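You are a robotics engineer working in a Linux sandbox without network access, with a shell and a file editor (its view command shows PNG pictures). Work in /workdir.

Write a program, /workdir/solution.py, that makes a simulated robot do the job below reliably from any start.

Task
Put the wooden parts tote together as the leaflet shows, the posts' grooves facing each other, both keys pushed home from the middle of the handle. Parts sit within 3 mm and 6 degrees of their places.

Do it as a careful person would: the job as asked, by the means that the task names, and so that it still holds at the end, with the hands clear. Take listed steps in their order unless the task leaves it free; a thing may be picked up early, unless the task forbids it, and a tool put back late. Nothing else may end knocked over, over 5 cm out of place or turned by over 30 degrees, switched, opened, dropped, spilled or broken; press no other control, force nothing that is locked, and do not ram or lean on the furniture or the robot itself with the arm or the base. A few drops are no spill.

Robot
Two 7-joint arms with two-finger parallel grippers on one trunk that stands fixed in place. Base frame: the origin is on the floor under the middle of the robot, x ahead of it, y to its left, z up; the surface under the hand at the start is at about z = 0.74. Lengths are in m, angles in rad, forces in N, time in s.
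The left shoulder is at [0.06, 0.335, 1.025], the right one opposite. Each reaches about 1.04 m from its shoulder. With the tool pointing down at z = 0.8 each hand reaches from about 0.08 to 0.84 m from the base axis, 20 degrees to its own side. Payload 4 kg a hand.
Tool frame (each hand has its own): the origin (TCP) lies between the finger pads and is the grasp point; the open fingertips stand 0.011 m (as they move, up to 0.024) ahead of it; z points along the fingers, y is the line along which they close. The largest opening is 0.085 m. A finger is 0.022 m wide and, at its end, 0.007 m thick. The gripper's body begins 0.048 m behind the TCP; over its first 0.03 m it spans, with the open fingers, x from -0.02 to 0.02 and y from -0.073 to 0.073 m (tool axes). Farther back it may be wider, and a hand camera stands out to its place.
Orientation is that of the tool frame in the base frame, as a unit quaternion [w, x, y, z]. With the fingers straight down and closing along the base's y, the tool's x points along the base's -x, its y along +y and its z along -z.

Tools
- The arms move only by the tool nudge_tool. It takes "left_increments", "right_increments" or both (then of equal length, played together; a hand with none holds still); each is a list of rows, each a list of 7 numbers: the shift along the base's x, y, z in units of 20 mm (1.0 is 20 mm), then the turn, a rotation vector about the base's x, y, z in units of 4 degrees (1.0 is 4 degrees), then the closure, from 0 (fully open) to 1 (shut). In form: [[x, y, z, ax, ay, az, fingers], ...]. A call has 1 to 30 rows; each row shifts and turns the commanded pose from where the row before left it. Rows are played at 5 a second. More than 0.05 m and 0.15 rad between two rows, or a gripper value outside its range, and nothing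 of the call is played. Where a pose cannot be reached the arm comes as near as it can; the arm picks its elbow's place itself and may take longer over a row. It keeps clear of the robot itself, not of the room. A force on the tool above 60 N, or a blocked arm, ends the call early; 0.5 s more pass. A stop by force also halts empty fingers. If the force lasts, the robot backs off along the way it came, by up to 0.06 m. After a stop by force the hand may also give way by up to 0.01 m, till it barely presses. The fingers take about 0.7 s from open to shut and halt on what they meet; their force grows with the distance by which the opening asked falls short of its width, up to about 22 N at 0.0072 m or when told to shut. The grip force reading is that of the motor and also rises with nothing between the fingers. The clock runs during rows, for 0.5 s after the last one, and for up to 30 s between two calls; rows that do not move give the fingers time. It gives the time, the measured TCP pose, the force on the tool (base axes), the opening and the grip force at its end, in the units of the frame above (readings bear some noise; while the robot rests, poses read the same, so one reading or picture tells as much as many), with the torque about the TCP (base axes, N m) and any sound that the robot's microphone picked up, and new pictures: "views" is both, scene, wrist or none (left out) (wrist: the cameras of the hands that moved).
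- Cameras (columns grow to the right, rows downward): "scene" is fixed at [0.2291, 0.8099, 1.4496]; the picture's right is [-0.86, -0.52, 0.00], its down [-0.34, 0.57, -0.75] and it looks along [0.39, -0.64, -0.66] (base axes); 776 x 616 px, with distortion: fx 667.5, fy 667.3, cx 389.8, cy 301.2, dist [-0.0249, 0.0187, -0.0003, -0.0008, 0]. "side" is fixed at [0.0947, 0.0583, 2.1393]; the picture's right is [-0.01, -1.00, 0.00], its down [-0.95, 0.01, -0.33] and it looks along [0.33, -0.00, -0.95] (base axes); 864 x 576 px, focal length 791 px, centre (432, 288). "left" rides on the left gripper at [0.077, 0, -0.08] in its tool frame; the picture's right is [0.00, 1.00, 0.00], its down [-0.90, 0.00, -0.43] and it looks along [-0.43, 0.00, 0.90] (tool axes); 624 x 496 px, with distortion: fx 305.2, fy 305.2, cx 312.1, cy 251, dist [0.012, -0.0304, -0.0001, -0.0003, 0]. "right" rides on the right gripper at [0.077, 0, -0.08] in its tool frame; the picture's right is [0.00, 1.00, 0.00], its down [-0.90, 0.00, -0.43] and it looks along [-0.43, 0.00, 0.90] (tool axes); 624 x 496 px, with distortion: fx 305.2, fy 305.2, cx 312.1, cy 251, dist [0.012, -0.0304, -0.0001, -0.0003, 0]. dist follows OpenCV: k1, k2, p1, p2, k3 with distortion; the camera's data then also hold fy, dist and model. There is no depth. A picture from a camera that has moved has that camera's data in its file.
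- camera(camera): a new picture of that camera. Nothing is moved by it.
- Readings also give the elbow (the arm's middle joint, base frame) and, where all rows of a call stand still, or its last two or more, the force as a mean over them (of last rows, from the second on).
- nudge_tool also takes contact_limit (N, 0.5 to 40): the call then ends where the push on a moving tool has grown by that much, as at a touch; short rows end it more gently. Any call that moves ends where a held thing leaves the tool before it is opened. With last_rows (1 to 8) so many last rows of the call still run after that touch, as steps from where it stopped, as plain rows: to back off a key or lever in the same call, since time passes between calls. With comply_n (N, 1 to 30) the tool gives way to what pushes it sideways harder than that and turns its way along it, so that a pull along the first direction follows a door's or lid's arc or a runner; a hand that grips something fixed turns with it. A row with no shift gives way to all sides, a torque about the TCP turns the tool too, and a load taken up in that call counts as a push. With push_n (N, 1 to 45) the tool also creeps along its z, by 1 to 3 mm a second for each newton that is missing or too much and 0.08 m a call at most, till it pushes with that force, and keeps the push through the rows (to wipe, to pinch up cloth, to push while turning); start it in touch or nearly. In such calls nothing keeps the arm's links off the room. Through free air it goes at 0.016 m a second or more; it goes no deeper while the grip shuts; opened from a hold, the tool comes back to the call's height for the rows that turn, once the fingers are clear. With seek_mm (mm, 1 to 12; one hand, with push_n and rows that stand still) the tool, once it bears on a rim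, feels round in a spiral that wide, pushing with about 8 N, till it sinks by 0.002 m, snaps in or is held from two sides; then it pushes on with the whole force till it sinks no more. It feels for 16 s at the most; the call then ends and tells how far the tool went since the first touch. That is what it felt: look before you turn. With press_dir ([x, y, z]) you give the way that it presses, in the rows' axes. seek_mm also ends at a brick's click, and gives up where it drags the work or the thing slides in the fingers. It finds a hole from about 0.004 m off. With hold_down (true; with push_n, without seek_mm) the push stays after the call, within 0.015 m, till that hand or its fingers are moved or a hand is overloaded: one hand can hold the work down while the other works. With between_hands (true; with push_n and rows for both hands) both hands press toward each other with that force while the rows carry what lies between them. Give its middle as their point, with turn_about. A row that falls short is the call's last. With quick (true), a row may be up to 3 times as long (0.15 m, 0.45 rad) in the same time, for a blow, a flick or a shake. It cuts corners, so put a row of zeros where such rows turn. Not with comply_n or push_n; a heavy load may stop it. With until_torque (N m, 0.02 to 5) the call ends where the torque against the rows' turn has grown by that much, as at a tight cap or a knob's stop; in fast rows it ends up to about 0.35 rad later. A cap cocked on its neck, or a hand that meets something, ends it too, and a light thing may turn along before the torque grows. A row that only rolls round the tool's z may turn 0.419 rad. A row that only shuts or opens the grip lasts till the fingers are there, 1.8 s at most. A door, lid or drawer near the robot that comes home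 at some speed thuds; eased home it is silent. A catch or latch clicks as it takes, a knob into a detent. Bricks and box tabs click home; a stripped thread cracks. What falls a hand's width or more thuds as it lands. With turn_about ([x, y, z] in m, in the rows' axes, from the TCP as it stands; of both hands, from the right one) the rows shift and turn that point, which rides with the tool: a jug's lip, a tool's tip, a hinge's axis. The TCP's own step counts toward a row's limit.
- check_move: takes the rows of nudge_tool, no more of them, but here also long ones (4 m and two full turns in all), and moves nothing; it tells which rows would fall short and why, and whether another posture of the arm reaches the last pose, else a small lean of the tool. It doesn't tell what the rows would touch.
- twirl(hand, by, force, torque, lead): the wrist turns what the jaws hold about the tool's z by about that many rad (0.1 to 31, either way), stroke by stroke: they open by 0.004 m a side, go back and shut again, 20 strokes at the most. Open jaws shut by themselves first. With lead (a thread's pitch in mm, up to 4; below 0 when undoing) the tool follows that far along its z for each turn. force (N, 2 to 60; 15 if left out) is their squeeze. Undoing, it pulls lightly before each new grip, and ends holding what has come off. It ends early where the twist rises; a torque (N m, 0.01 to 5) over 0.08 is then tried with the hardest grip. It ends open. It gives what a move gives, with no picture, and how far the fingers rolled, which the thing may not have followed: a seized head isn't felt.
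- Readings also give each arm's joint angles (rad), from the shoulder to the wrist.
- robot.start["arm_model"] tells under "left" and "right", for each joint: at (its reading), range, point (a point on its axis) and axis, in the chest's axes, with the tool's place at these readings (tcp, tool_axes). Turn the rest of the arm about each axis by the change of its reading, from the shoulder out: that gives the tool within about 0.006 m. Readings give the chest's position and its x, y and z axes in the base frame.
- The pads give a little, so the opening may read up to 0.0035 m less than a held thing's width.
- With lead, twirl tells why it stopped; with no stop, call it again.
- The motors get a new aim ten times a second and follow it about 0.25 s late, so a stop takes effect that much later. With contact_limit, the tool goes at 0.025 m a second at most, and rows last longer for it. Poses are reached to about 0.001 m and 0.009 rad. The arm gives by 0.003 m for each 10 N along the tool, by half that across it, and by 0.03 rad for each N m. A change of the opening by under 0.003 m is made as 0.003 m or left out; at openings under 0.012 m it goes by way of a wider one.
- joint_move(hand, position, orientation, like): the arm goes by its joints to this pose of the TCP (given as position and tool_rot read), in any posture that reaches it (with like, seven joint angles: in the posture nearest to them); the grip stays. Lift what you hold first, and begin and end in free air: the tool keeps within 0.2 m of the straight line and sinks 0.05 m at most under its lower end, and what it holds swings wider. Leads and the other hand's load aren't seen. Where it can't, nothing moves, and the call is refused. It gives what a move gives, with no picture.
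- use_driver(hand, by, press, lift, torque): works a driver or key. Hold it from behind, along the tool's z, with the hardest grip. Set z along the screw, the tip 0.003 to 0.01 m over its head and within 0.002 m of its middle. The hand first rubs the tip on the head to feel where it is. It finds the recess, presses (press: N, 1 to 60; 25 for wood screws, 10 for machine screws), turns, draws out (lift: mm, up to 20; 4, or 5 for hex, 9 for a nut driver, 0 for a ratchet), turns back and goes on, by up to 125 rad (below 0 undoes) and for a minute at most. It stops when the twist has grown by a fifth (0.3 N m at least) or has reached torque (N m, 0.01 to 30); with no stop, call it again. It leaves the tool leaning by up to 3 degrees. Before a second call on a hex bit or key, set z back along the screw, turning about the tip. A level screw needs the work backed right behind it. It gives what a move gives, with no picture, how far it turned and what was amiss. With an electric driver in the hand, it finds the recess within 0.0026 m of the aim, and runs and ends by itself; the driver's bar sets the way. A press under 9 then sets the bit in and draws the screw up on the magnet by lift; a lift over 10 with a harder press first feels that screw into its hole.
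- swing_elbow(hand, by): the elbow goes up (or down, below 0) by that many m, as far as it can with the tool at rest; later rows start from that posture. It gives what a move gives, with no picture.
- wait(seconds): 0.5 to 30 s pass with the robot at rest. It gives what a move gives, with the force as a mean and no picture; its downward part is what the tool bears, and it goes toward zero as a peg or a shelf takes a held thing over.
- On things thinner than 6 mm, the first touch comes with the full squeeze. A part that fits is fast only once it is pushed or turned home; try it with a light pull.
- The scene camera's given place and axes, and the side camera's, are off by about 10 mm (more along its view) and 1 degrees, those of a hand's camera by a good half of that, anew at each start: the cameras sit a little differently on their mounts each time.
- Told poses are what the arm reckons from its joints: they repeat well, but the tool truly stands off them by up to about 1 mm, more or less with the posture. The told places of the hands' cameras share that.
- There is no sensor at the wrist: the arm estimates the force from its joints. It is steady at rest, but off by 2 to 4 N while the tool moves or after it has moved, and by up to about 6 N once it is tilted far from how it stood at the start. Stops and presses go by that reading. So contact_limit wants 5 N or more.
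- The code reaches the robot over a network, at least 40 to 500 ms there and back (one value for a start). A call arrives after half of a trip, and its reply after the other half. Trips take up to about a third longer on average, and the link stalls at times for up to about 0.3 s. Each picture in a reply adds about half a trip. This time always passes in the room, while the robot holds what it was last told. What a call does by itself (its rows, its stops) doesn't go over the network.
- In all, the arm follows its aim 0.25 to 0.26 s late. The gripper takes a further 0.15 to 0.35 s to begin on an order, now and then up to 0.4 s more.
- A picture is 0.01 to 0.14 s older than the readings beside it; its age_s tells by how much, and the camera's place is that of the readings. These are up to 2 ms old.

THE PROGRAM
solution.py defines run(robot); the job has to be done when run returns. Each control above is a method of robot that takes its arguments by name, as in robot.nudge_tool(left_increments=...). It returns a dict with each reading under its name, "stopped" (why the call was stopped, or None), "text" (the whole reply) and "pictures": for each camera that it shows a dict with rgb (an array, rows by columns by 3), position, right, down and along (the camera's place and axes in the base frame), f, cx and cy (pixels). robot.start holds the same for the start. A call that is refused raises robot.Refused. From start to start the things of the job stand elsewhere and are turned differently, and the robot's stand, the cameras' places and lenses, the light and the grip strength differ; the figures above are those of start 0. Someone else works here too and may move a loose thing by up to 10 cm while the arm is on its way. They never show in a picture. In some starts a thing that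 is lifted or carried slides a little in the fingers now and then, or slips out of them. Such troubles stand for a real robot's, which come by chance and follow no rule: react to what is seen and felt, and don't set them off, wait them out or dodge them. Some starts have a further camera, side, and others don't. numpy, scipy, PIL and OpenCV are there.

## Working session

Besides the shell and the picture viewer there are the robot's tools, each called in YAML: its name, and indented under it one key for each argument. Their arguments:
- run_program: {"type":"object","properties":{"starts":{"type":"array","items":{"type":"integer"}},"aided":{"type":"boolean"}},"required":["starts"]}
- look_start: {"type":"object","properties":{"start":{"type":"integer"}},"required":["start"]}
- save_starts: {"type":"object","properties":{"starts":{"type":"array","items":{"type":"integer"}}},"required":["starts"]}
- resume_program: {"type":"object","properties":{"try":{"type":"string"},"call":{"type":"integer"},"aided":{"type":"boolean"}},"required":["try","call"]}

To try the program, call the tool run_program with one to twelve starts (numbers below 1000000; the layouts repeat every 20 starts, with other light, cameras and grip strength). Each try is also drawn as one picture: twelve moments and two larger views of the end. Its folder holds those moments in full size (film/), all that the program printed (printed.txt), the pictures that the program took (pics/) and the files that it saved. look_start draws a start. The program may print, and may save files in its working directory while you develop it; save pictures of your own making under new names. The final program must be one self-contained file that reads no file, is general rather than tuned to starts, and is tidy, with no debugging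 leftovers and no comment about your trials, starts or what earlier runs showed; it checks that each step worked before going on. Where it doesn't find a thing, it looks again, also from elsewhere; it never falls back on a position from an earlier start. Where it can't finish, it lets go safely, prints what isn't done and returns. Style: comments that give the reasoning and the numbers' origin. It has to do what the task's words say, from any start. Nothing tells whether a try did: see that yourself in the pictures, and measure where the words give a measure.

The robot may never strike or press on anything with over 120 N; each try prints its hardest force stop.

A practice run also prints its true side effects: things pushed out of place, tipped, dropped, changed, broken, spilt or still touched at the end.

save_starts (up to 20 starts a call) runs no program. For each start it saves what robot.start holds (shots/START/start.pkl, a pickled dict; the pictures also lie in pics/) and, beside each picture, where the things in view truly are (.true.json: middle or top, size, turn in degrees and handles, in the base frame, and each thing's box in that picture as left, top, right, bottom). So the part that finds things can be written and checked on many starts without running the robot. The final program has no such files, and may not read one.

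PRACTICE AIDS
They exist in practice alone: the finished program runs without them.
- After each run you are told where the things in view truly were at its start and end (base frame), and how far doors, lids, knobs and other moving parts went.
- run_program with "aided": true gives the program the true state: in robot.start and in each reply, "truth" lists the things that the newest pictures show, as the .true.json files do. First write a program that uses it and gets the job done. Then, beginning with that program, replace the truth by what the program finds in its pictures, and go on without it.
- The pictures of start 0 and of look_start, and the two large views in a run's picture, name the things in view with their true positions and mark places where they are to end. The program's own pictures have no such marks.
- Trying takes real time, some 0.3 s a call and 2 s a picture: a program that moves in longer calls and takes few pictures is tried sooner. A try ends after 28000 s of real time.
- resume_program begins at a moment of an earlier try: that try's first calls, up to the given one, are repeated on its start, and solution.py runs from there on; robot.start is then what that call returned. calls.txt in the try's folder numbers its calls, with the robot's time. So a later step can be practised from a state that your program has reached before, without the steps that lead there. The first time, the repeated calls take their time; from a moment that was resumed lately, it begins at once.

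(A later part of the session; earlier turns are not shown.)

```bash
cd /workdir && cat src/20_vision.py
```

```text
# ---------------------------------------------------------------- seeing
# A colour is judged by its tint, (log R/G, log B/G), which shade hardly changes.  These are
# the kit's tints under a neutral light, in the order PALE, WALNUT, BLUE, MAT, UNKNOWN.

TINTS = np.array([[0.09, -0.21], [0.26, -0.26], [-0.49, 0.27], [-0.32, -0.09], [0, 0]])
MARK_ERROR = 0.6      # px; neighbouring marks err alike, so each counts as no better than this


def tint_of(rgb):
    logs = np.log(rgb + 10.)
    return logs[..., ::2] - logs[..., 1:2]


def sample(image, pixels, how=cv2.INTER_LINEAR):
    """The image's values at an n x m array of pixels."""
    return cv2.remap(image, np.float32(pixels), None, how, borderMode=cv2.BORDER_REPLICATE)


def cast(shape, rays):
    """Where rays (x, y, 1) from the origin first meet a shape: depth, block (-1: none), normal."""
    z = shape.corners[..., 2]
    flat = shape.corners[..., :2] / np.maximum(z, 1)[..., None]
    straddles = (z.min(1) < 1)[:, None]
    low, high = np.where(straddles, -9, flat.min(1)), np.where(straddles, 9, flat.max(1))
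    near = np.tile(z.max(1) > 1, (len(rays), 1))
    for k in range(2):
        near &= (rays[:, k, None] > low[:, k]) & (rays[:, k, None] < high[:, k])
    i, j = np.nonzero(near)
    faces = shape.faces[j]
    rate = np.einsum('nfk,nk->nf', faces[..., :3], rays[i]) + 1e-12
    crossing = -faces[..., 3] / rate
    entries = np.where(rate < 0, crossing, 0)
    enter = entries.max(1)
    hits = np.flatnonzero((enter > 0) & (enter < np.where(rate > 0, crossing, np.inf).min(1)))
    hits = hits[np.argsort(enter[hits])]
    met, first = np.unique(i[hits], return_index=True)
    hits = hits[first]
    depth, block, normal = np.full(len(rays), 1e6), np.full(len(rays), -1), np.zeros((len(rays), 3))
    depth[met], block[met], normal[met] = enter[hits], j[hits], faces[hits, entries[hits].argmax(1), :3]
    return depth, block, normal


class View:
    """A picture, the chain of links that places its camera, and the hands' shapes at that moment."""

    def __init__(self, picture, hands, *links):
        self.picture, self.hands, self.links = picture, hands, links
        self.size = np.array(picture['rgb'].shape[1::-1])
        self.focal = np.array([picture['f'], picture.get('fy', picture['f'])])
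        self.centre = np.array([picture['cx'], picture['cy']])
        self.lens = np.array(picture.get('dist', np.zeros(5)), float)

    @property
    def pose(self):
        return chained(self.links)

    def rgb(self):
        return cv2.GaussianBlur(np.float32(self.picture['rgb']), (0, 0), 0.6)

    def colours(self):
        """Which of the kit's colours each pixel has.  The mat serves to take out the light's cast."""
        rgb = cv2.GaussianBlur(self.rgb, (0, 0), 0.6)
        tint = tint_of(rgb)
        on_mat = norm(tint - TINTS[MAT], axis=2) < 0.12
        if on_mat.mean() > 0.02:
            tint -= np.median(tint[on_mat], axis=0) - TINTS[MAT]
        red, blue = tint[..., 0], tint[..., 1]
        # Pale wood turns yellow-brown in the shade, but never as red as walnut.
        walnut = (red > 0.1) & (red < 0.5) & (red + 0.5 * blue > 0.06) & (blue > -0.45)
        pale = (red > 0) & (blue < -0.11) | (rgb[..., 0] > 245)
        return np.select([(red < -0.2) & (blue > 0.12), (red < -0.14) & (blue < 0.04), walnut, pale],
                         [BLUE, MAT, WALNUT, PALE], UNKNOWN)

    def project(self, points):
        """Pixels of points in the camera's frame.  The lens model only holds inside the
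        picture, so it is cut off at the corners' radius."""
        x, y = np.moveaxis(points[..., :2] / np.maximum(points[..., 2:], 1), -1, 0)
        k1, k2, p1, p2, k3 = self.lens
        r = np.minimum(x * x + y * y, 2)
        gain = 1 + r * (k1 + r * (k2 + r * k3))
        return np.stack([x * gain + 2 * p1 * x * y + p2 * (r + 2 * x * x),
                         y * gain + 2 * p2 * x * y + p1 * (r + 2 * y * y)], -1) * self.focal + self.centre

    def rays(self, pixels):
        rays = np.c_[(pixels - self.centre) / self.focal, np.ones(len(pixels))]
        for _ in range(4):
            rays[:, :2] += (pixels - self.project(rays)) / self.focal
        return rays

    def on_plane(self, pixels, z):
        """Where the pixels' rays meet a level plane."""
        rays = self.rays(pixels) @ self.pose[:3, :3].T
        return self.pose[:3, 3] + rays * ((z - self.pose[2, 3]) / np.minimum(rays[:, 2:], -1e-3))

    def shows(self, pixels, margin=4):
        return ((pixels > margin) & (pixels < self.size - 1 - margin)).all(-1)

    def scene(self, things):
        """All solids in the camera's frame, and each block's owner: a thing's number, the next
        number for the hands, and, in a last entry that stands for no block, -1."""
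        shapes = [thing.solid for thing in things] + [self.hands]
        owners = np.repeat(np.arange(len(shapes)), [len(shape.faces) for shape in shapes])
        return join(*shapes).at(inv(self.pose)), np.r_[owners, -1]


def leverage(links, points, pull, columns):
    """How far points that ride on a chain move along `pull` per unit of each free link's slack."""
    slopes, pivot = np.zeros((len(points), 6 * len(columns))), SAME
    for link in links:
        pivot = pivot @ link.pose
        if link in columns:
            slopes[:, columns[link]] = np.c_[pull @ pivot[:3, :3], np.cross(points - pivot[:3, 3], pull) @ pivot[:3, :3]]
    return slopes


def unknowns(links):
    """For the links that have play: their columns in the equations, and how firmly each unknown is held."""
    links = [link for link in dict.fromkeys(links) if link.play.any()]
    columns = {link: slice(6 * k, 6 * k + 6) for k, link in enumerate(links)}
    return columns, np.concatenate([np.maximum(link.play, 1e-6) ** -2 for link in links])


class Marks:
    """Points, about 5 px apart, along those edges of the things (or of one of them) that a view should show."""

    def __init__(self, view, things, only=None):
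        self.view, self.things = view, things
        scene, owners = view.scene(things)
        edge_owner = np.repeat(np.arange(len(things)), [len(thing.kind.shape.edges) for thing in things])
        start, span = scene.edges[:, 0], scene.edges[:, 1] - scene.edges[:, 0]
        nearest = np.maximum(norm(start + span / 2, axis=1) - norm(span, axis=1) / 3, 60)
        across = norm(np.cross(span, unit(start + span / 2)), axis=1)
        counts = np.clip(across * view.focal[0] / nearest / 5, 1, 80).astype(int)
        if only:
            counts[edge_owner != things.index(only)] = 0
        edge = np.repeat(np.arange(len(counts)), counts)
        share = (np.arange(len(edge)) - np.repeat(np.cumsum(counts) - counts, counts) + 0.5) / counts[edge]
        points = start[edge] + span[edge] * share[:, None]
        keep = np.flatnonzero((points[:, 2] > 20) & view.shows(view.project(points)))
        keep = keep[cast(scene, points[keep] / points[keep, 2:])[0] > points[keep, 2] - 0.3]
        edge, share = edge[keep], share[keep]
        self.owner = edge_owner[edge]
        ends = np.concatenate([thing.kind.shape.edges for thing in things])[edge]
        self.local = ends[:, 0] + (ends[:, 1] - ends[:, 0]) * share[:, None]
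        self.direction = unit(ends[:, 1] - ends[:, 0])
        self.locate()

        # What lies to either side says how plain the edge will be, and which way its tint changes.
        colours = np.array([thing.kind.colour for thing in things] + [UNKNOWN, UNKNOWN])
        (depth0, block0, face0), (depth1, block1, face1) = (
            cast(scene, view.rays(self.pixels + 0.7 * side * self.normals)) for side in (-1, 1))
        colour0, colour1 = colours[owners[block0]], colours[owners[block1]]
        self.step = unit(TINTS[colour1] - TINTS[colour0]) * ((colour0 != UNKNOWN) & (colour1 != UNKNOWN))[:, None]
        self.weight = np.select([colour0 != colour1, (face0 * face1).sum(1) < 0.9, abs(depth0 - depth1) > 4],
                                [1, 0.6, 0.3], 0)

        # Edges less than 3 px apart run together in the picture; only the plainest is to be trusted.
        i, j = cKDTree(self.pixels).query_pairs(5, output_type='ndarray').T
        gap = abs(((self.pixels[i] - self.pixels[j]) * self.normals[i]).sum(1))
        rivals = (abs((self.normals[i] * self.normals[j]).sum(1)) > 0.9) & (gap > 0.4) & (gap < 3)
        i, j = np.r_[i[rivals], j[rivals]], np.r_[j[rivals], i[rivals]]
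        self.weight[i[self.weight[j] >= self.weight[i]]] *= 0.15

    def locate(self):
        """Brings the marks' points (in the camera's frame), pixels and normals up to date."""
        to_camera = inv(self.view.pose)
        poses = np.array([to_camera @ thing.pose for thing in self.things])[self.owner]
        self.points = np.einsum('nij,nj->ni', poses[:, :3, :3], self.local) + poses[:, :3, 3]
        self.pixels = self.view.project(self.points)
        ahead = self.view.project(self.points + 0.1 * np.einsum('nij,nj->ni', poses[:, :3, :3], self.direction))
        self.normals = unit(ahead - self.pixels)[:, ::-1] * (-1, 1)

    def slopes(self, columns):
        """How many pixels each mark moves along its normal per unit of each unknown."""
        eye = self.view.pose
        pull = np.stack([((self.view.project(self.points + 0.01 * axis) - self.pixels) * self.normals).sum(1)
                         for axis in (X, Y, Z)], 1)
        pull, points = 100 * pull @ eye[:3, :3].T, carry(eye, self.points)
        slopes = -leverage(self.view.links, points, pull, columns)
        for k in np.unique(self.owner):
            rows = self.owner == k
            slopes[rows] += leverage(self.things[k].links, points[rows], pull[rows], columns)
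        return slopes

    def profiles(self, reach):
        """Along each mark's normal, every half pixel: the offset, the picture's slope, and its
        contrast where the slope has a peak.  A tint that changes the wrong way (a shadow, say) counts less."""
        steps = np.arange(-reach - 2, reach + 2.01, 0.5)
        spots = self.pixels[:, None] + steps[:, None] * self.normals[:, None]
        aside = 1.5 * self.normals[:, None, ::-1] * (-1, 1)
        rgb = sum(sample(self.view.rgb, spots + s * aside, cv2.INTER_CUBIC) for s in (-1, 0, 1)).clip(0) / 3
        slope = norm(rgb[:, 4:-2] - rgb[:, 2:-4], axis=2)
        contrast = slope / (rgb[:, 3:-3].mean(2) + 40)
        tints = tint_of(rgb)
        agrees = ((tints[:, 6:] - tints[:, :-6]) * self.step[:, None]).sum(2)
        contrast *= np.where(self.step.any(1)[:, None], np.clip(0.3 + agrees / 0.1, 0.15, 1), 1)
        contrast[:, 1:-1] *= (slope[:, 1:-1] >= slope[:, :-2]) & (slope[:, 1:-1] > slope[:, 2:])
        contrast[:, [0, -1]] = 0
        return steps[3:-3], slope, contrast

    def measure(self, reach):
        """For each mark, how far along its normal the picture's edge lies, and how plain it is."""
        steps, slope, contrast = self.profiles(reach)
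        rows = np.arange(len(slope))
        best = (np.sqrt(contrast) * np.exp(-(steps / reach) ** 2))[:, 1:-1].argmax(1) + 1
        before, at, after = (slope[rows, best + k] for k in (-1, 0, 1))
        offset = steps[best] + 0.25 * np.clip((before - after) / np.minimum(before - 2 * at + after, -1e-6), -1, 1)
        return offset, plainness(contrast[rows, best])

    def found(self):
        """For each mark, how surely the picture has an edge within a pixel of it."""
        self.locate()
        offset, plain = self.measure(1.5)
        return np.minimum(2 * plain, 1) * (abs(offset) < 1)


def plainness(contrast):
    """From 0 to 1.  The cameras' grain alone gives contrasts of up to about 0.03."""
    return np.clip((contrast - 0.03) / 0.1, 0, 1)


def marks_in(views, things, only=None):
    return [marks for marks in (Marks(view, things, only) for view in views) if len(marks.owner)]


Support = namedtuple('Support', 'found expected')


def support(all_marks, things):
    """For each thing, the weight of its marks that have an edge under them, and that of all."""
    tally = np.zeros((len(things), 2))
    for marks in all_marks:
        np.add.at(tally, marks.owner, np.c_[marks.found() * marks.weight, marks.weight])
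    return {thing: Support(*row) for thing, row in zip(things, tally)}


def borne_out(views, things, thing):
    """The share of a thing's edges that the views show.  A long part that has slid lengthwise still has
    most of its edges in place, so those across its length must show too."""
    marks = marks_in(views, things, thing)
    if not marks:
        return 0
    found, weight, across = map(np.concatenate, zip(*((m.found(), m.weight, abs(m.direction[:, 1]) < 0.5) for m in marks)))
    #DEV log('   borne out', round(found @ weight), round(weight.sum()), 'across', round(found @ (weight * across)), round(weight @ across), level=2)
    return min(found @ weight / (weight.sum() + 1), (found @ (weight * across) + 3) / (0.8 * weight @ across + 3))


def fit(views, things, reaches=(4, 3, 2, 1.5), only=None, links=None):
    """Sets the links' slack so that the things' edges fall on the pictures', looking for each within a
    shrinking reach (px).  All links with play take part, unless one thing or some links are named.
    Returns the support."""
    #DEV record_fit(views, things, reaches, only)
    columns, firmness = unknowns(links or ([only.own] if only else [link for item in (*views, *things) for link in item.links]))
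    for k, reach in enumerate(reaches):
        if k % 2 == 0:
            all_marks = marks_in(views, things, only)
        if not all_marks:
            break
        rows = []
        for marks in all_marks:
            marks.locate()
            rows.append((*marks.measure(reach), marks.weight, marks.slopes(columns)))
        offset, plain, weight, slopes = map(np.concatenate, zip(*rows))
        slack = np.concatenate([link.slack for link in columns])
        change = np.zeros(len(slack))
        for _ in range(4):
            trust = plain * weight / MARK_ERROR ** 2 / (1 + ((offset - slopes @ change) / (reach / 3)) ** 2)
            change = np.linalg.solve(slopes.T @ (slopes * trust[:, None]) + np.diag(firmness),
                                     slopes.T @ (trust * offset) - firmness * slack)
        for link, own in columns.items():
            link.slack = link.slack + change[own]
    return support(all_marks, things)


def vote(views, things, thing, moves):
    """Which of many moves of a thing's own link (rows of six numbers) lays the most of its marks on
    edges.  This reaches much farther than a fit.  Returns the move and its gain over staying.  Each mm
    costs half a mark, lest a long thing be moved along its length for nothing."""
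    reach = 45
    columns, _ = unknowns([thing.own])
    moves = np.r_[np.zeros((1, 6)), moves]
    score = -0.5 * norm(moves[:, :3], axis=1)
    for marks in marks_in(views, things, thing):
        steps, _, contrast = marks.profiles(reach)
        merit = np.float32(plainness(contrast) * marks.weight[:, None])
        merit = cv2.GaussianBlur(cv2.dilate(merit, np.ones((1, 5))), (5, 1), 1)
        spot = np.rint(np.float32(2 * marks.slopes(columns)) @ np.float32(moves.T)).astype(int) + len(steps) // 2
        score += np.take_along_axis(merit, spot.clip(0, len(steps) - 1), 1).sum(0)
    return moves[score.argmax()], score.max() - score[0]


@functools.cache
def bare_mat():
    """The board from above, 4 mm to a pixel and the kit's origin in the middle: 1 where the mat is bare."""
    image = np.zeros((256, 256), np.float32)
    covers = [FIXTURES.shape, BASE.shape] + [kind.shape.at(shift(x, y, z)) for kind, x, y, z, _ in RACKED]
    for shape, value in [(GREEN_MAT.shape, 1)] + [(shape, 0) for shape in covers]:
        for corners in shape.corners:
            cv2.fillConvexPoly(image, cv2.convexHull(np.int32(np.rint(corners[:, :2] / 4 + 127.5))), value)
    return cv2.GaussianBlur(image, (0, 0), 1.2)


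def find_board(view, yaws):
    """The kit's pose by one view, and the area of green (mm2) that bears it out.  Whatever is green
    lies on the mat's own plane, so the green pixels are laid on that plane and the bare mat
    is slid over them."""
    z, corner, size = TABLE_Z + BOARD, np.array([-350, -1100]), (460, 550)
    ground = np.stack(np.meshgrid(*(4. * np.arange(n) for n in size), [z]), -1)[:, :, 0] + (*corner, 0)
    points = carry(inv(view.pose), ground)
    pixels = view.project(points)
    green = sample(np.float32(view.colours == MAT), pixels) * (view.shows(pixels) & (points[..., 2] > 0))
    best = 0, SAME
    for yaw in yaws:
        pattern = cv2.warpAffine(bare_mat(), cv2.getRotationMatrix2D((127.5, 127.5), -yaw, 1), (256, 256))
        _, area, _, place = cv2.minMaxLoc(cv2.matchTemplate(np.float32(green), pattern, cv2.TM_CCORR))
        if 16 * area > best[0]:
            best = 16 * area, shift(*(corner + 4 * (np.array(place) + 127.5)), z) @ turn(Z, yaw)
    return best[::-1]
```

```bash
cd /workdir && cat src/30_arm.py; cat dev/st.py dev/why.py dev/cover.py dev/sumry.sh
```

```text
# ---------------------------------------------------------------- the arms

UPPER_ARM, FOREARM, WRIST = 420.8, 314.3, 310     # from the arm model; the last is wrist to TCP
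LONGEST = 729                                     # shoulder to wrist, with the elbow still bent by 15 degrees
ARM_PLAY = (1, 1, 1, 0.2, 0.2, 0.2)               # how far the tool truly stands off its reading
GRIP_PLAY = (1, 0.6, 1, 0.4, 1, 0.4)              # the pads fix a part's plane; within it, it is less sure
FIRM = 130                                        # mm2 on a pad; with less, a part has thrice that play
PAD_MIDDLE = 12                                   # the fingers touch a part around this far behind their tips
PAD_GIVE = 4                                      # the opening may read 3.5 mm less than a held part's width
ROW_MM, ROW_DEGREES = 20, 4                       # the units of nudge_tool's rows
LIMBS = [prism([circle(0, 0, 130)], -60, length + 60) for length in (UPPER_ARM, FOREARM)] + [
    prism([circle(0, 0, 110)], -50, 90)]


def angle_about(axis, a, b):
    return np.degrees(np.arctan2((np.cross(a, b) * axis).sum(-1), (a * b).sum(-1)))


def wrist_angles(tools, forearm):
    """The wrist's bend and the last joint's roll (0: the camera on the side away from the forearm)."""
    hinge = unit(np.cross(forearm, tools[..., :3, 2]))
    bend = np.degrees(np.arccos(np.clip((unit(forearm) * tools[..., :3, 2]).sum(-1), -1, 1)))
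    return hinge, bend, angle_about(tools[..., :3, 2], hinge, -tools[..., :3, 1])


# Besides the joints' places: the shoulder's distance and bearing to the wrist, how far the upper arm leans from upright
# toward it, and the angles of the last three joints.
Posture = namedtuple('Posture', 'elbow wrist span bearing lean twist bend roll')
# The tool's pose in a part's frame, the part's width between the pads, how much less than the best
# the hold is liked, and how many mm2 of the part lie against a pad.
Grasp = namedtuple('Grasp', 'tool width cost area')


class Hand:
    """One arm: its readings, its reach, and the calls that move it."""

    def __init__(self, name, cell):
        self.name, self.cell = name, cell
        start = cell.robot.start
        shoulder = np.array(start['arm_model'][name]['point'][1]) @ start['chest axes']
        self.shoulder = 1000 * (shoulder + start['chest position'])
        self.picture = start['pictures'][name]
        self.mount = Link(CAMERA, (6, 6, 6, 0.7, 0.7, 0.7))     # the camera's stated uncertainty
        self.link, self.load, self.width, self.area = Link(SAME), None, 0, 0
        self.read(start)
        self.aim, self.goal, self.closure = self.tool, self.tool, 0
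        self.mishaps = []       # the poses that it was bound for when something went wrong

    def read(self, reply):
        w, x, y, z = reply[self.name + '_tool_rot']
        self.tool = shift(*1000 * np.array(reply[self.name + '_position']))
        self.tool[:3, :3] = Rotation.from_quat((x, y, z, w)).as_matrix()
        self.elbow = 1000 * np.array(reply[self.name + '_elbow'])
        self.gap = 1000 * reply[self.name + '_finger_gap']
        #DEV self.force, self.joints = np.array(reply[self.name + '_contact_force']), np.degrees(reply[self.name + '_joint angles']).round()
        # The shoulder has two postures for each place of the elbow; in this one its stops keep the elbow from rising.
        self.flipped = reply[self.name + '_joint angles'][1] < 0
        self.relink(self.link.slack)

    def relink(self, slack=(0,) * 6):
        """Views keep the link of their moment, so the hand goes on with a new one."""
        self.link = Link(self.tool, ARM_PLAY)
        self.link.slack = np.array(slack, float)
        if self.load:
            self.load.links = (self.link, *self.load.links[1:])

    def reading_for(self, now, then):
        """The tool reading at which something that rides on the tool goes from one pose to another."""
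        return then @ inv(now) @ self.tool

    def hold(self, part, grasp):
        """Makes a part ride on the tool.  It can slide and turn about the middle of the pads."""
        pads = shift(z=fingertip(grasp.width) - PAD_MIDDLE)
        play = np.multiply(GRIP_PLAY, 1 if grasp.area >= FIRM else 3)
        part.links = self.link, Link(pads, play), Link(inv(grasp.tool @ pads))
        self.load, self.width, self.area = part, grasp.width, grasp.area

    @property
    def grasp(self):
        return Grasp(inv(self.load.pose) @ self.link.pose, self.width, 0, self.area)

    @property
    def shape(self):
        return hand_shape(round(self.gap)).at(self.link.pose)

    def body(self, tool=None):
        """The whole arm, as it stands or as it would at a tool pose."""
        tool, elbow = (self.tool, self.elbow) if tool is None else (tool, self.posture(tool).elbow)
        joints = self.shoulder, elbow, carry(tool, -WRIST * Z), tool[:3, 3]
        side = np.cross(joints[2] - joints[0], Z)
        return join(hand_shape(round(self.gap)).at(tool),
                    *(limb.at(frame(a, side, b - a)) for limb, a, b in zip(LIMBS, joints, joints[1:])))

    # ---- reach

    def posture(self, tools):
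        """The arm's posture, with the elbow straight up, for one tool pose or an array of them."""
        wrist = tools[..., :3, 3] - WRIST * tools[..., :3, 2]
        span = norm(wrist - self.shoulder, axis=-1, keepdims=True)
        out = (wrist - self.shoulder) / span
        along = (UPPER_ARM ** 2 - FOREARM ** 2 + span ** 2) / (2 * span)
        level = unit(np.cross(Z, out))
        elbow = self.shoulder + along * out + np.sqrt(np.maximum(UPPER_ARM ** 2 - along ** 2, 0)) * np.cross(out, level)
        hinge, bend, roll = wrist_angles(tools, wrist - elbow)
        return Posture(elbow, wrist, span[..., 0], angle_about(Z, Y, level), angle_about(level, Z, elbow - self.shoulder),
                       angle_about(unit(wrist - elbow), level, hinge), bend, roll)

    def strain(self, tools):
        """0 for an easy pose, more toward the limits, and endless beyond them.  The joints end at a bend
        of 117 and a roll of 175 degrees.  Near a bend of 0 the wrist would have to flip, and near a lean of 0
        the shoulder, which then takes up to 90 degrees more than the bearing."""
        p = self.posture(tools)
        share = np.stack([(p.span - 680) / (LONGEST - 680), (400 - p.span) / 100, (abs(p.bearing) - 60) / 22, (22 - p.lean) / 20,
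                          (abs(p.twist) - 70) / 50, (p.bend - 95) / 18, (40 - p.bend) / 20, (abs(p.roll) - 120) / 42], -1).clip(0)
        return np.where(share.max(-1) > 1, np.inf, (share ** 2).sum(-1))

    def dislike(self, tool):
        """As strain, for coming near a pose at which something went wrong, so that the next attempt differs."""
        return sum(max(2 - apart(tool @ CAMERA, other @ CAMERA)[0] / 75, 0) for other in self.mishaps)

    def leaned(self, tool, longest=LONGEST - 6):
        """The pose itself, or where that is too far, the least tilt of it that brings the wrist in reach."""
        back, home = -tool[:3, 2], self.shoulder - tool[:3, 3]
        allowed = (WRIST ** 2 + home @ home - longest ** 2) / (2 * WRIST * norm(home))
        excess = np.arccos(np.clip(back @ unit(home), -1, 1)) - np.arccos(np.clip(allowed, -1, 1))
        return turn(np.cross(back, home), np.degrees(excess), tool[:3, 3]) @ tool if excess > 0 else tool

    def roll_now(self):
        return wrist_angles(self.tool, carry(self.tool, -WRIST * Z) - self.elbow)[2]

    def can_follow(self, tools, roll, leeway):
        """Whether the arm gets through these poses from the given roll, without winding past its stop.
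        It may begin outside the limits, as long as it gets no worse than by a leeway."""
        p = self.posture(np.array(tools))
        rolls = np.unwrap(np.r_[roll, p.roll], period=360)[1:]
        limits = ((p.span, LONGEST), (-p.span, -300), (abs(p.bearing), 85), (-p.lean, 3),
                  (abs(p.twist), 125), (p.bend, 114), (-p.bend, -15), (abs(rolls), 166))
        return abs(rolls[-1]) < 175 and all(values.max() <= max(limit, values[0] + leeway) for values, limit in limits)

    def arm_clearance(self, tools, obstacles):
        """How near the limbs' surfaces come to a shape.  They are up to 60 mm thick about their axes, and
        the elbow may have drifted 100 mm outward."""
        p = self.posture(np.array(tools))
        ends = np.broadcast_to(self.shoulder, p.elbow.shape), p.elbow, p.wrist, p.wrist + 70 * np.array(tools)[:, :3, 2]
        axes = [point for a, b in zip(ends, ends[1:]) for point in np.linspace(a, b, 7)[2:]]
        drifted = p.elbow + 100 * np.sign(self.shoulder[1]) * unit(np.cross(Z, p.wrist - self.shoulder))
        return obstacles.distance(np.concatenate(axes + [drifted]), 100).min() - 60

    def legs(self, path):
        """A path in pieces, in each of which the elbow drifts little.  It does so by about a quarter of
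        the tool's turn, and fast while the upper arm is nearly upright."""
        leg, drift = [], 0
        for last, tool in zip([self.tool] + path, path):
            leg.append(tool)
            drift += max(1, apart(last, tool)[1] / 4, 2.5 * (self.posture(tool).lean < 14))
            if drift >= 7 or tool is path[-1]:
                yield leg
                leg, drift = [], 0

    # ---- moving

    def play(self, tools, gap=None, **options):
        """Takes the tool through the poses.  Returns why it was stopped, or None."""
        if gap is not None:
            self.closure = float(np.clip(1 - gap / WIDEST, 0, 1))
        poses = [self.aim]
        for tool in tools:
            poses += line(poses[-1], tool, 36, 8)
        rows = [[*(b[:3, 3] - a[:3, 3]) / ROW_MM, *np.degrees(untwist(b @ inv(a))[3:]) / ROW_DEGREES, self.closure]
                for a, b in zip(poses, poses[1:])]
        stopped = None
        for k in range(0, len(rows), 30):
            stopped = self.cell.call('nudge_tool', **{self.name + '_increments': np.array(rows[k:k + 30]).tolist()}, **options)
            if stopped:
                break
        # The rows go on from the commanded pose, which no reading tells.  The joints stick and slip
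        # about it by some 0.3 mm, so it is tracked as a running mean of the readings.
        length, degrees = apart(poses[-1], self.tool)
        lost = stopped or length > 2.5 or degrees > 1 or 'push_n' in options
        self.aim = self.tool if lost else poses[-1] @ twist(0.35 * untwist(inv(poses[-1]) @ self.tool))
        #DEV log('   play', self.name, len(rows), options or '', 'err', (self.tool - poses[-1])[:3, 3].round(1), round(degrees, 2), 'F', self.force, 'gap', round(self.gap, 1), 'swivel', round(self.swivel()), 'roll', round(self.roll_now()), 'FLIPPED' * bool(self.flipped), stopped or '', level=2)
        self.cell.check_loads()
        return stopped

    def move(self, *tools, **options):
        """As play, with a last row at rest, in which the arm catches up."""
        return self.play([*tools, tools[-1]], **options)

    def set_gap(self, gap):
        self.play([self.aim], gap=gap)

    def swivel(self):
        """How far the elbow stands from straight up, in degrees about the line to the wrist."""
        p = self.posture(self.tool)
        out = unit(p.wrist - self.shoulder)
        return angle_about(out, np.cross(out, Z), np.cross(out, self.elbow - self.shoulder))

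    def raise_elbow(self):
        """The elbow drifts aside as the tool turns: outward it would meet the room's wall, inward the trunk."""
        lift = self.posture(self.tool).elbow[2] - self.elbow[2]
        if abs(self.swivel()) > 18 and lift > 6:
            #DEV before = self.swivel()
            self.cell.call('swing_elbow', hand=self.name, by=float(lift + 15) / 1000)
            self.aim = self.tool
            #DEV log('   raised elbow', self.name, round(lift), 'swivel', round(before), round(self.swivel()), level=2)


def turnings(start, goal):
    """Ways from one orientation to another, each as its angle and a function of the progress: spinning
    about the vertical or about the tool, the short or the long way round."""
    a, b = Rotation.from_matrix(start[:3, :3]), Rotation.from_matrix(goal[:3, :3])
    about_z = Rotation.from_rotvec
    for upright in (True, False):
        x, y, z, w = (b * a.inv() if upright else a.inv() * b).as_quat(canonical=True)
        short = 2 * np.arctan2(z, w)
        for spin in (short, short - np.copysign(2 * np.pi, short)):
            rest = (about_z(-spin * Z) * b * a.inv() if upright else a.inv() * b * about_z(-spin * Z)).as_rotvec()

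            def at(t, upright=upright, spin=spin, rest=rest):
                spun, tilted = about_z(np.outer(t, spin * Z)), Rotation.from_rotvec(np.outer(t, rest))
                return (spun * tilted * a if upright else a * tilted * spun).as_matrix()
            yield np.degrees(np.hypot(spin, norm(rest))), at


def routes(hand, start, goal):
    """Paths to try, the plainest first: up, across while turning, and down; then the same by way of a
    point nearer the shoulder or to either side."""
    top = max(start[2, 3], goal[2, 3])
    middle = (start[:3, 3] + goal[:3, 3]) / 2
    inward = unit((hand.shoulder - middle) * (1, 1, 0))
    detours = [0 * X, 120 * inward, 240 * inward, 140 * np.cross(Z, inward), -140 * np.cross(Z, inward), -120 * inward]
    longest = max(LONGEST - 12, *hand.posture(np.array([start, goal])).span)
    for detour, rise in itertools.product(detours, (None, 0, 40, 80, 130, 190, 260)):
        a, b = (start, goal) if rise is None else (shift(z=top + rise - pose[2, 3]) @ pose for pose in (start, goal))
        corners = np.array([a[:3, 3], (a[:3, 3] + b[:3, 3]) / 2 + detour, b[:3, 3]])
        for degrees, orientation in turnings(start, goal):
            n = int(max(norm(np.diff(corners, axis=0), axis=1).sum() / 28, degrees / 7)) + 2
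            t = np.linspace(0, 1, n)
            across = np.tile(SAME, (n, 1, 1))
            across[:, :3, :3] = orientation(t)
            across[:, :3, 3] = np.transpose([np.interp(t, (0, 0.5, 1), c) for c in corners.T])
            yield [start] + [hand.leaned(tool, longest) for tool in line(start, a)[:-1] + list(across) + line(b, goal)]


def grown_route(hand, start, goal, free):
    """A path for when no plain one will do, or None.  From either end grows a tree of straight moves that `free`
    allows: by turns, one reaches out for an easy pose taken at random, and the other for where that one got to."""
    random = np.random.default_rng(0)
    low, high = np.sort([start[:3, 3], goal[:3, 3]], 0) + [(-200, -200, 0), (200, 200, 250)]
    trees = [[start]], [[goal]]

    def reach(tree, aim):
        path = min(tree, key=lambda path: np.dot(apart(path[-1], aim), (1, 3)))
        for tool in line(path[-1], aim):
            if not free([path[-1], tool]):
                return path, False
            path = path + [tool]
            tree.append(path)
        return path, True

    aims = [shift(z=60) @ start, shift(z=60) @ goal] + [
        frame(random.uniform(low, high), random.normal(size=3), random.normal(size=3) * 0.4 - Z) for _ in range(400)]
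    for k, aim in enumerate(aims):
        if k < 2 or hand.strain(aim) < 1:
            one, _ = reach(trees[k % 2], aim)
            other, met = reach(trees[1 - k % 2], one[-1])
            if met:
                return (one + other[-2::-1])[::1 - 2 * (k % 2)]
    return None
"""loads a saved state"""
import pickle,zlib,io,numpy as np
def state(S,path):
    class U(pickle.Unpickler):
        def persistent_load(s,p):
            if p[0]=='pic': return dict(p[2],rgb=np.zeros(p[3],np.uint8))
            if p[0]=='g': return S[p[1].replace('_Job','Job')]
    return U(io.BytesIO(zlib.decompress(open('/workdir/runs/'+path,'rb').read()))).load()
"""why.py file idx...: counts and a picture for planner failures"""
import sys; args=sys.argv[1:]; sys.argv=['cover','x']
from cover import *
import cv2
def render(job,part,extra=(),az=210,el=50,size=300,dist=420):
    c=carry(part.pose,middle_of(part.kind)); out=carry(turn(Z,az)@turn(Y,-el),X)
    cam=frame(c+dist*out,-Z,-out); things=job.things+[Thing(Kind('h',s,UNKNOWN),Link(SAME)) for s in extra]
    v=View(dict(rgb=np.zeros((size,size,3)),f=size*1.3,cx=size/2,cy=size/2),box(0,0,1,1,-900,-899),Link(cam))
    rays=v.rays(np.argwhere(np.ones((size,size)))[:,::-1].astype(float)); scene,owners=v.scene(things)
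    d,b,n=map(np.concatenate,zip(*(cast(scene,r) for r in np.array_split(rays,30))))
    cols=np.array([(255,60,60) if t is part else (90,90,255) if t.kind.name=='h' else [(220,190,130),(130,90,60),(60,110,170),(70,140,110),(170,170,170)][t.kind.colour] for t in things]+[(0,0,0)]*2)
    return np.uint8(cols[owners[b]]*(.55+.45*abs(n@unit(np.array([.5,.7,.5]))))[:,None]).reshape(size,size,3)
if __name__=='__main__':
  ims=[]
  for a in args:
    f,n=a.split(':'); c=pickle.load(open(f'd{f}.pkl','rb'))[int(n)]; job,part,seat=setup(c)
    g=list(loose_grasps(part,job.obstacles(part))); takes=job.takes([part]); ok=[t for _,t in takes if job.spare(t)]
    print(a,c['kind'],c['kit'],'grasps',len(g),'takes',len(takes),'spare',len(ok),sorted({(t.hand.name,round(t.grasp.width)) for t in ok}),'placings',{p.hand.name for p in job.placings(part,seat,job.hands)})
    im=render(job,part,dist=200 if part.kind is KEY else 380); cv2.putText(im,a,(4,16),0,.5,(255,255,255)); ims.append(im)
  vis.sheet(ims,cols=5)
"""planner coverage over simulated resting poses: cover.py file [indices]"""
import sys,pickle,numpy as np,time
file=sys.argv[1]; idx=list(map(int,sys.argv[2:])); sys.argv=['mock','-1']
from mock import *
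KINDS={k.name:k for k in (POST,LONG,END,SIDE,SHORT,RAIL,HANDLE,KEY)}
def setup(c):
    s,k,keys=starts.load(c['start']); m=Mock(s); m.keys=keys; job=m.job=Job(m); job.kit.set(shift(*k,754)); job.easel.links[-1].set(c['easel'])
    job.parts=[]
    for name,pose,seat in c['others']:
        t=Thing(KINDS[name],job.kit,Link(inv(job.kit.pose)@pose,RACK_PLAY)); job.parts.append(t)
        if seat is not None:
            t.links=(*job.base.links,Link(inv(job.base.pose)@pose,job.seats[seat].play)); t.seat=job.seats[seat]; t.seat.part=t
    part=Thing(KINDS[c['kind']],job.kit,Link(inv(job.kit.pose)@c['pose'],LOOSE_PLAY)); job.parts.append(part)
    for h in job.hands: m.upd(h.name,job.parking(h)); h.read(m.r); h.aim=h.tool
    return job,part,job.seats[c['seat']]
if __name__=='__main__':
    cases=pickle.load(open(file,'rb'))
    for n in idx or range(len(cases)):
        c=cases[n]; job,part,seat=setup(c); t=time.time(); mid=carry(part.own.pose,middle_of(part.kind))
        if mid[2]<-30: print(n,c['kind'],'FLOOR',(inv(job.kit.pose)@c['drop'])[:3,3].round(),flush=True); continue
        take=job.first_take([part],seat); how='NONE'
        if take: how='direct' if any(job.can_place(p) for p in job.plans([(0,take)],seat)) else 'detour'
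        print(n,c['kind'],how,'mid',mid.round(),'up',part.pose[2,:3].round(2),take and (take.hand.name,round(take.grasp.width),int(take.grasp.area),round(take.grasp.cost,1)),'t',round(time.time()-t),flush=True)
#!/bin/bash
# one line per run of a batch
for r in /workdir/runs/$1_start*; do echo "== $(basename $r) $(grep -E 'END real' $r/log.txt | cut -c1-60) | $(tail -1 $r/printed.txt | cut -c1-70)"; grep -E "TROUBLE|UNFLIP|STRAIGHTEN|TIPPED|HANDOVER|LAY|FATAL|Error|EARLY" $r/log.txt | sed -e 's/ *\([0-9]*\) *[0-9.]* /\1 /' -e 's/TROUBLE the //' -e 's/ slipped out (on purpose)/ DROP/' -e 's/HANDOVER.*/HO/' -e 's/LAY.*/LAY/' | tr '\n' ';' | cut -c1-${2:-900}; echo; done
```

```bash
cd /workdir && dev/sumry.sh 014 500; dev/sumry.sh 015 500; sed -n 1,60p dev/mock.py
```

```text
== 014_start20  884 1375.1 END real 1723 cpu 108 | The tote is complete.
400 TROUBLE stopped in row 5 (right hand): the arm was blocked (upper arm on something outside); the commanded pose is now the measured one;595 TROUBLE stopped in row 5 (right hand): the arm was blocked (upper arm on something outside); the commanded pose is now the measured one;684 LAY;

== 014_start23  765 1199.5 END real 1644 cpu 102 | The tote is complete.

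== 014_start24  681 1317.4 END real 1691 cpu 87 | Not set in: top rail, handle, key, key
395 short divider has slid too far in the fingers;397 LAY;568 top rail is not where it was;602 right hand fell short;610 right hand fell short;618 right hand fell short;626 right hand fell short;634 right hand fell short;642 right hand fell short;650 right hand fell short;658 right hand fell short;666 right hand fell short;668 LAY;

== 014_start25  829 1358.8 END real 1749 cpu 107 | The tote is complete.
745 LAY;

== 014_start27  775 1233.5 END real 1704 cpu 107 | The tote is complete.

== 014_start28  839 1443.9 END real 2067 cpu 105 | The tote is complete.
663 LAY;

== 014_start29  644 1041.9 END real 1350 cpu 74 | Not set in: top rail, handle, key, key
379 right hand fell short;575 right hand fell short;581 right hand fell short;587 right hand fell short;593 right hand fell short;599 right hand fell short;605 right hand fell short;611 right hand fell short;617 right hand fell short;623 right hand fell short;629 right hand fell short;631 LAY;

== 014_start30  805 1232.8 END real 1644 cpu 100 | The tote is complete.

== 014_start31 1122 1655.8 END real 2331 cpu 157 | Not set in: short divider, short divider, top rail, top rail, handle, 
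410 short divider has slid too far in the fingers;412 LAY;428 short divider is not where it was;498 short divider did not stay in its place;533 short divider slipped out of the fingers;631 short divider would not go in;699 short divider would not go in;764 short divider would not go in;834 short divider would not go in;899 short divider would not go in;971 short divider would not go in;1038 short divider would not go in;1108 short divider would not go in;1110 LAY;

== 014_start32  193  333.2 END real 394 cpu 30 | 
66 post slipped out of the fingers;193 FATAL no hand can take the post where it lies;SystemError: no hand can take the post where it lies;

== 014_start37 1142 1622.1 END real 2391 cpu 154 | The tote is complete.
612 top rail would not go in;672 top rail would not go in;737 top rail would not go in;799 top rail would not go in;857 top rail would not go in;

== 014_start39  454  762.8 END real 965 cpu 52 | Not set in: side panel, short divider, short divider, short divider, t
367 right hand fell short;375 right hand fell short;383 right hand fell short;391 right hand fell short;399 right hand fell short;407 right hand fell short;415 right hand fell short;423 right hand fell short;431 right hand fell short;439 right hand fell short;441 LAY;

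== 015_start40   79  124.6 END real 105 cpu 8 | Not set in: post, post, post, post, long divider, end panel, end panel

== 015_start41 1407 2164.8 END real 2712 cpu 243 | The tote is complete.
167 post DROP;264 TROUBLE no hand can take the post where it lies;327 HO;398 long divider slipped out of the fingers;556 side panel DROP;645 side panel DROP;881 top rail DROP;960 handle DROP;1024 handle is not where it was;

== 015_start42 2417 3653.8 END real 3910 cpu 481 | Not set in: post, post, post, post, long divider, end panel, end panel
323 end panel DROP;751 HO;855 side panel DROP;951 left hand fell short;1945 HO;2004 post was not seen to stay in its place;2245 post is not where it was;2313 HO;2384 post would not go in;2408 post was not seen to stay in its place;

== 015_start44 1175 1995.2 END real 2643 cpu 212 | The tote is complete.
366 side panel DROP;451 side panel is not where it was;486 HO;688 short divider would not go in;768 top rail slipped out of the fingers;1033 LAY;

== 015_start45 1054 1562.6 END real 1501 cpu 121 | Not set in: long divider, end panel, end panel, side panel, side panel
292 end panel DROP;

== 015_start48 1238 2019.0 END real 2028 cpu 250 | Not set in: long divider, end panel, end panel, side panel, side panel
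130 post DROP;246 HO;422 long divider was not seen to stay in its place;

== 015_start49   69  120.2 END real 101 cpu 8 | Not set in: post, post, post, post, long divider, end panel, end panel

== 015_start50   93  165.4 END real 132 cpu 9 | Not set in: post, post, post, post, long divider, end panel, end panel

== 015_start52 2491 3715.2 END real 4293 cpu 431 | Not set in: post, post, post, post, long divider, end panel, end panel
362 side panel DROP;466 side panel DROP;517 HO;707 top rail slipped out of the fingers;802 top rail DROP;2008 post was not seen to stay in its place;2121 post would not go in;2159 post would not go in;2202 post would not go in;2249 post would not go in;2251 LAY;2305 post would not go in;2307 HO;2382 post would not go in;2424 post would not go in;2465 post would not go in;2467 LAY;2479 post is not where it was;

== 015_start53 1989 3730.1 END real 3765 cpu 361 | Not set in: post, post, post, post, end panel, end panel, side panel, 
194 post DROP;245 HO;571 short divider DROP;736 top rail DROP;811 left hand fell short;1769 fingers missed the post;1842 post's grooves face another way;1853 fingers missed the post;1925 fingers missed the post;

== 015_start57 2107 3480.4 END real 3478 cpu 454 | Not set in: post, long divider, end panel, side panel, side panel, sho
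142 post DROP;300 post is not where it was;384 HO;396 post DROP;494 fingers missed the post;570 fingers missed the post;877 end panel was not seen to stay in its place;

== 015_start58 3150 4658.8 END real 5443 cpu 540 | Not set in: post, post, post, post, long divider, end panel, end panel
311 end panel DROP;350 HO;448 side panel DROP;575 short divider would not go in;691 short divider would not go in;773 top rail DROP;891 left hand fell short;895 left hand fell short;899 left hand fell short;1675 TROUBLE stopped in row 5 (right hand): the force on the tool passed its limit at 60 N (the readings are from after the stop); the commanded pose is now the measured one;2747 post would not go in;2783 post has slid too far in the fingers;2785 HO;2842 post was not seen to stay in its place

"""kinematic-only mock: checks the planner on all layouts"""
import vis,starts,sys,time,numpy as np
from scipy.spatial.transform import Rotation
S=vis.load(); globals().update({k:v for k,v in S.items() if k[:2]!='__'})
LEVEL=int(sys.argv[1])
S['log']=lambda *a,level=1: print(*a) if (level<=LEVEL or (LEVEL==0 and a[0] in('PLAN','HANDOVER','TROUBLE'))) else None
class _D(dict):
    def __missing__(s,k): return 0
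S['_N']=[0,0,_D()]
class Mock:
    class Refused(Exception): pass
    def __init__(s,start): s.start=start; s.r={k:v for k,v in start.items()}; s.rows=0; s.calls=0; s.pics=0
    def upd(s,h,T):
        s.r[h+'_position']=T[:3,3]/1000; x,y,z,w=Rotation.from_matrix(T[:3,:3]).as_quat(); s.r[h+'_tool_rot']=[w,x,y,z]
        s.r[h+'_elbow']=s.hand(h).posture(T).elbow/1000
    def hand(s,h): return s.job.hands[h=='right']
    def nudge_tool(s,**k):
        s.calls+=1
        for h in('left','right'):
            if h+'_increments' in k:
                T=s.hand(h).tool.copy()
                for r in k[h+'_increments']:
                    assert np.linalg.norm(r[:3])<=2.5 and np.linalg.norm(r[3:6])*4<=8.59
                    T[:3,3]+=np.array(r[:3])*20; T[:3,:3]=Rotation.from_rotvec(np.array(r[3:6])*4,degrees=True).as_matrix()@T[:3,:3]; s.rows+=1
                s.upd(h,T); s.r[h+"_finger_gap"]=max((1-r[6])*.0852,.019*any(t.started and not t.part for t in s.job.seats)) if r[6]<1 else s.width/1000
        return s.r
    def swing_elbow(s,hand,by): s.upd(hand,s.hand(hand).tool); return s.r
    def camera(s,camera): s.pics+=1; return s.start
S['fit']=lambda views,things,*a,**k:{t:Support(10,10) for t in things}
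S['vote']=lambda *a:(np.zeros(6),0)
Cell.calibrate=lambda self,views:(print('views',len(views)) if len(views)<8 else None) or views
Cell.unflip=lambda *a:None
S['read_grooves']=lambda *a:False
S['borne_out']=lambda *a:1
Cell.audit=lambda *a:None
close0=Job.close_on
def close_on(self,take,tool): self.robot.width=take.grasp.width; return close0(self,take,tool)
Job.close_on=close_on
def search(self,kind,spots):
    k=self.robot.keys.pop(0); c=np.array(k['centre'])*1000
    pose=shift(*c)@turn(Z,k['yaw']-90)@turn(Y,k['tilt'])@shift(0,-6.3,-7.9)
    self.look_round(c-(0,0,8),38,4)
    part=Thing(KEY,self.kit,Link(inv(self.kit.pose)@pose,LOOSE_PLAY)); self.parts.append(part); return part
Job.search=search
if __name__=='__main__':
  for i in map(int,sys.argv[2:]):
    s,k,keys=starts.load(i); m=Mock(s); m.keys=keys; job=m.job=Job(m); job.preparations[0]=lambda:job.kit.set(shift(*k,754)); t=time.time()
    for p,y in zip(job.parts,(-90,0,-90,180)): p.own.home=p.own.home@turn(Z,y)
    try: job.build(); job.withdraw(); res='ok'
    except (Trouble,Impasse) as e:
        import traceback,pickle; res='FAIL '+str(e)+' '+' '.join(f.name for f in traceback.extract_tb(e.__traceback__))
    print('start',i,k,res,'calls',m.calls,'rows',m.rows,'pics',m.pics,'cpu',round(time.time()-t),flush=True)
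```

```bash
cd /workdir && cat dev/vis.py dev/replay.py dev/a1.py dev/show.py; ls runs/017_start59 | head -50
```

```text
"""dev helpers: overlay of marks on a view"""
import numpy as np, cv2
from PIL import Image
def overlay(S, view, things, scale=2, crop=None, hands=False):
    m=S['Marks'](view,things); blockers=view.hands
    im=cv2.resize(np.clip(view.rgb,0,255).astype(np.uint8),None,fx=scale,fy=scale,interpolation=cv2.INTER_CUBIC)
    if len(m.owner):
        f=m.found(); px=m.pixels
        for (u,v),w,ok in zip((px+.5)*scale-.5,m.weight,f):
            if w==0: continue
            c=(255,255,0) if w<.2 else ((0,255,0) if ok>.5 else (255,0,0))
            im[int(round(v)),int(round(u))]=c
            if scale>=2 and w>=.2: im[int(round(v))+1,int(round(u))]=c; im[int(round(v)),int(round(u))+1]=c
    if hands:
        for cs in S['carry'](np.linalg.inv(view.pose),blockers.corners):
            if cs[:,2].min()>5:
                h=cv2.convexHull(((view.project(cs)+.5)*scale).astype(np.int32)); cv2.polylines(im,[h],True,(255,0,255),1)
    if crop: x0,y0,x1,y1=[int(c*scale) for c in crop]; im=im[y0:y1,x0:x1]
    return im
def sheet(ims,out='/workdir/v/a.png',cols=2):
    h=max(i.shape[0] for i in ims); w=max(i.shape[1] for i in ims)
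    W=np.zeros((h*((len(ims)+cols-1)//cols),w*cols,3),np.uint8)
    for k,i in enumerate(ims): W[(k//cols)*h:(k//cols)*h+i.shape[0],(k%cols)*w:(k%cols)*w+i.shape[1]]=i
    Image.fromarray(W).save(out)
def load():
    import sys; sys.path.insert(0,'/workdir'); import build
    S={'record_fit':lambda *a:None,'log':lambda *a,**k:print(*a),'checkpoint':lambda *a:None,'truth':lambda *a:None,'final':lambda *a:None,'__name__':'sol'}
    open('/workdir/dev/sol.py','w').write(build.source(True))
    exec(compile(build.source(True),'/workdir/dev/sol.py','exec'),S); return S
"""loads the fits recorded in a run, with their pictures"""
import pickle,zlib,io,glob,os,re,numpy as np,json
from PIL import Image
def pictures(run):
    calls=[int(l.split()[0]) for l in open(f'/workdir/runs/{run}/calls.txt') if l.split()[-1]=='camera']
    files=sorted((f for f in glob.glob(f'/workdir/runs/{run}/pics/*.png') if not os.path.basename(f).startswith('000')),key=lambda f:int(os.path.basename(f).split('_')[0]))
    return dict(zip(calls[len(calls)-len(files):],files))
def fits(S,run,want=None):
    m=pictures(run)
    class U(pickle.Unpickler):
        def persistent_load(s,p):
            if p[0]=='pic':
                n,c=p[1].split('_'); f=m.get(int(n)) or f'/workdir/runs/{run}/pics/000_{c}.png'
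                return dict(p[2],rgb=np.array(Image.open(f).convert('RGB')),file=f)
            if p[0]=='g': return S[p[1].replace('_Job','Job')]
    f=open(f'/workdir/runs/{run}/fits.pkl','rb')
    while True:
        try: n,d=pickle.load(f)
        except EOFError: return
        if want is None or want(n):
            o=U(io.BytesIO(zlib.decompress(d))).load()
            for v in o[0]:
                for k in('rgb','colours'): v.__dict__.pop(k,None)
            yield n,o
import vis,replay,numpy as np,sys
S=vis.load(); globals().update({k:v for k,v in S.items() if k[:2]!='__'})
run,n=sys.argv[1],int(sys.argv[2])
for k,o in replay.fits(S,run,lambda k:k==n):
    if o[3]=='locate': views,things=o[:2]
ims=[]
for v in views:
    print(v.links[0].slack[:3].round(1),np.degrees(v.links[0].slack[3:]).round(2), [(t.kind.name,round(s.found),round(s.expected)) for t,s in support(marks_in([v],things),things).items() if s.expected>25])
    ims.append(vis.overlay(S,v,things,1))
vis.sheet(ims)
base=[t for t in things if t.kind.name=='base'][0]
print('base',base.own.slack[:3].round(2),np.degrees(base.own.slack[3:]).round(2), base.own.play)
for v in views: fit([v],things,(7,5,4,2),links=v.links[:1]); print(v.links[0].slack[:3].round(1),np.degrees(v.links[0].slack[3:]).round(2))
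base.own.play=Link(SAME,(5,5,5,3,3,3)).play
fit(views,things,(12,9,7,5,4,2),links=[base.own]+[v.links[0] for v in views])
print('base',base.own.slack[:3].round(2),np.degrees(base.own.slack[3:]).round(2))
print([(t.kind.name,round(s.found),round(s.expected)) for t,s in support(marks_in(views,things),things).items() if s.expected>25])
"""show.py run scale crop(px or 0) call...: overlays of the last fit at those calls, centred on the held/last part"""
import vis,replay,numpy as np,sys
S=vis.load(); globals().update({k:v for k,v in S.items() if k[:2]!='__'})
run,scale,crop=sys.argv[1],float(sys.argv[2]),int(sys.argv[3]); plain='plain' in sys.argv; calls=[int(a) for a in sys.argv[4:] if a.isdigit()]
cols=int(([a[5:] for a in sys.argv if a[:5]=='cols=']+[2])[0])
last={}
for n,o in replay.fits(S,run,lambda n:n in calls): last[n]=o
ims=[]
for n in calls:
    views,things,reaches,only=last[n]
    if only!='locate': fit(views,things,reaches,only)
    part=only if isinstance(only,Thing) else next((t for t in things if len(t.links)==3 and t.links[0].play[0]>0 and t.links[0] is not things[0].links[0]),things[-1])
    for v in views:
        im=cv2.resize(np.array(v.picture['rgb']),None,fx=scale,fy=scale,interpolation=cv2.INTER_CUBIC) if plain else vis.overlay(S,v,things,scale)
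        if crop:
            c=v.project(carry(inv(v.pose),reaches[1] if only=='locate' else carry(part.pose,part.kind.shape.corners.mean((0,1)))))*scale
            h=int(crop*scale/2); u,w=np.clip(c,h,np.array(im.shape[1::-1])-h).astype(int); im=im[w-h:w+h,u-h:u+h]
        ims.append(im)
vis.sheet(ims,cols=cols)
calls.txt
film
film.png
fits.pkl
log.txt
pics
printed.txt
solution.py
state_1063.pkl
state_107.pkl
state_1103.pkl
state_1170.pkl
state_1207.pkl
state_1225.pkl
state_1256.pkl
state_1304.pkl
state_1323.pkl
state_1336.pkl
state_1362.pkl
state_137.pkl
state_1387.pkl
state_155.pkl
state_179.pkl
state_211.pkl
state_286.pkl
state_302.pkl
state_432.pkl
state_629.pkl
state_670.pkl
state_686.pkl
state_710.pkl
state_72.pkl
state_745.pkl
state_807.pkl
state_849.pkl
state_891.pkl
state_932.pkl
state_988.pkl
```

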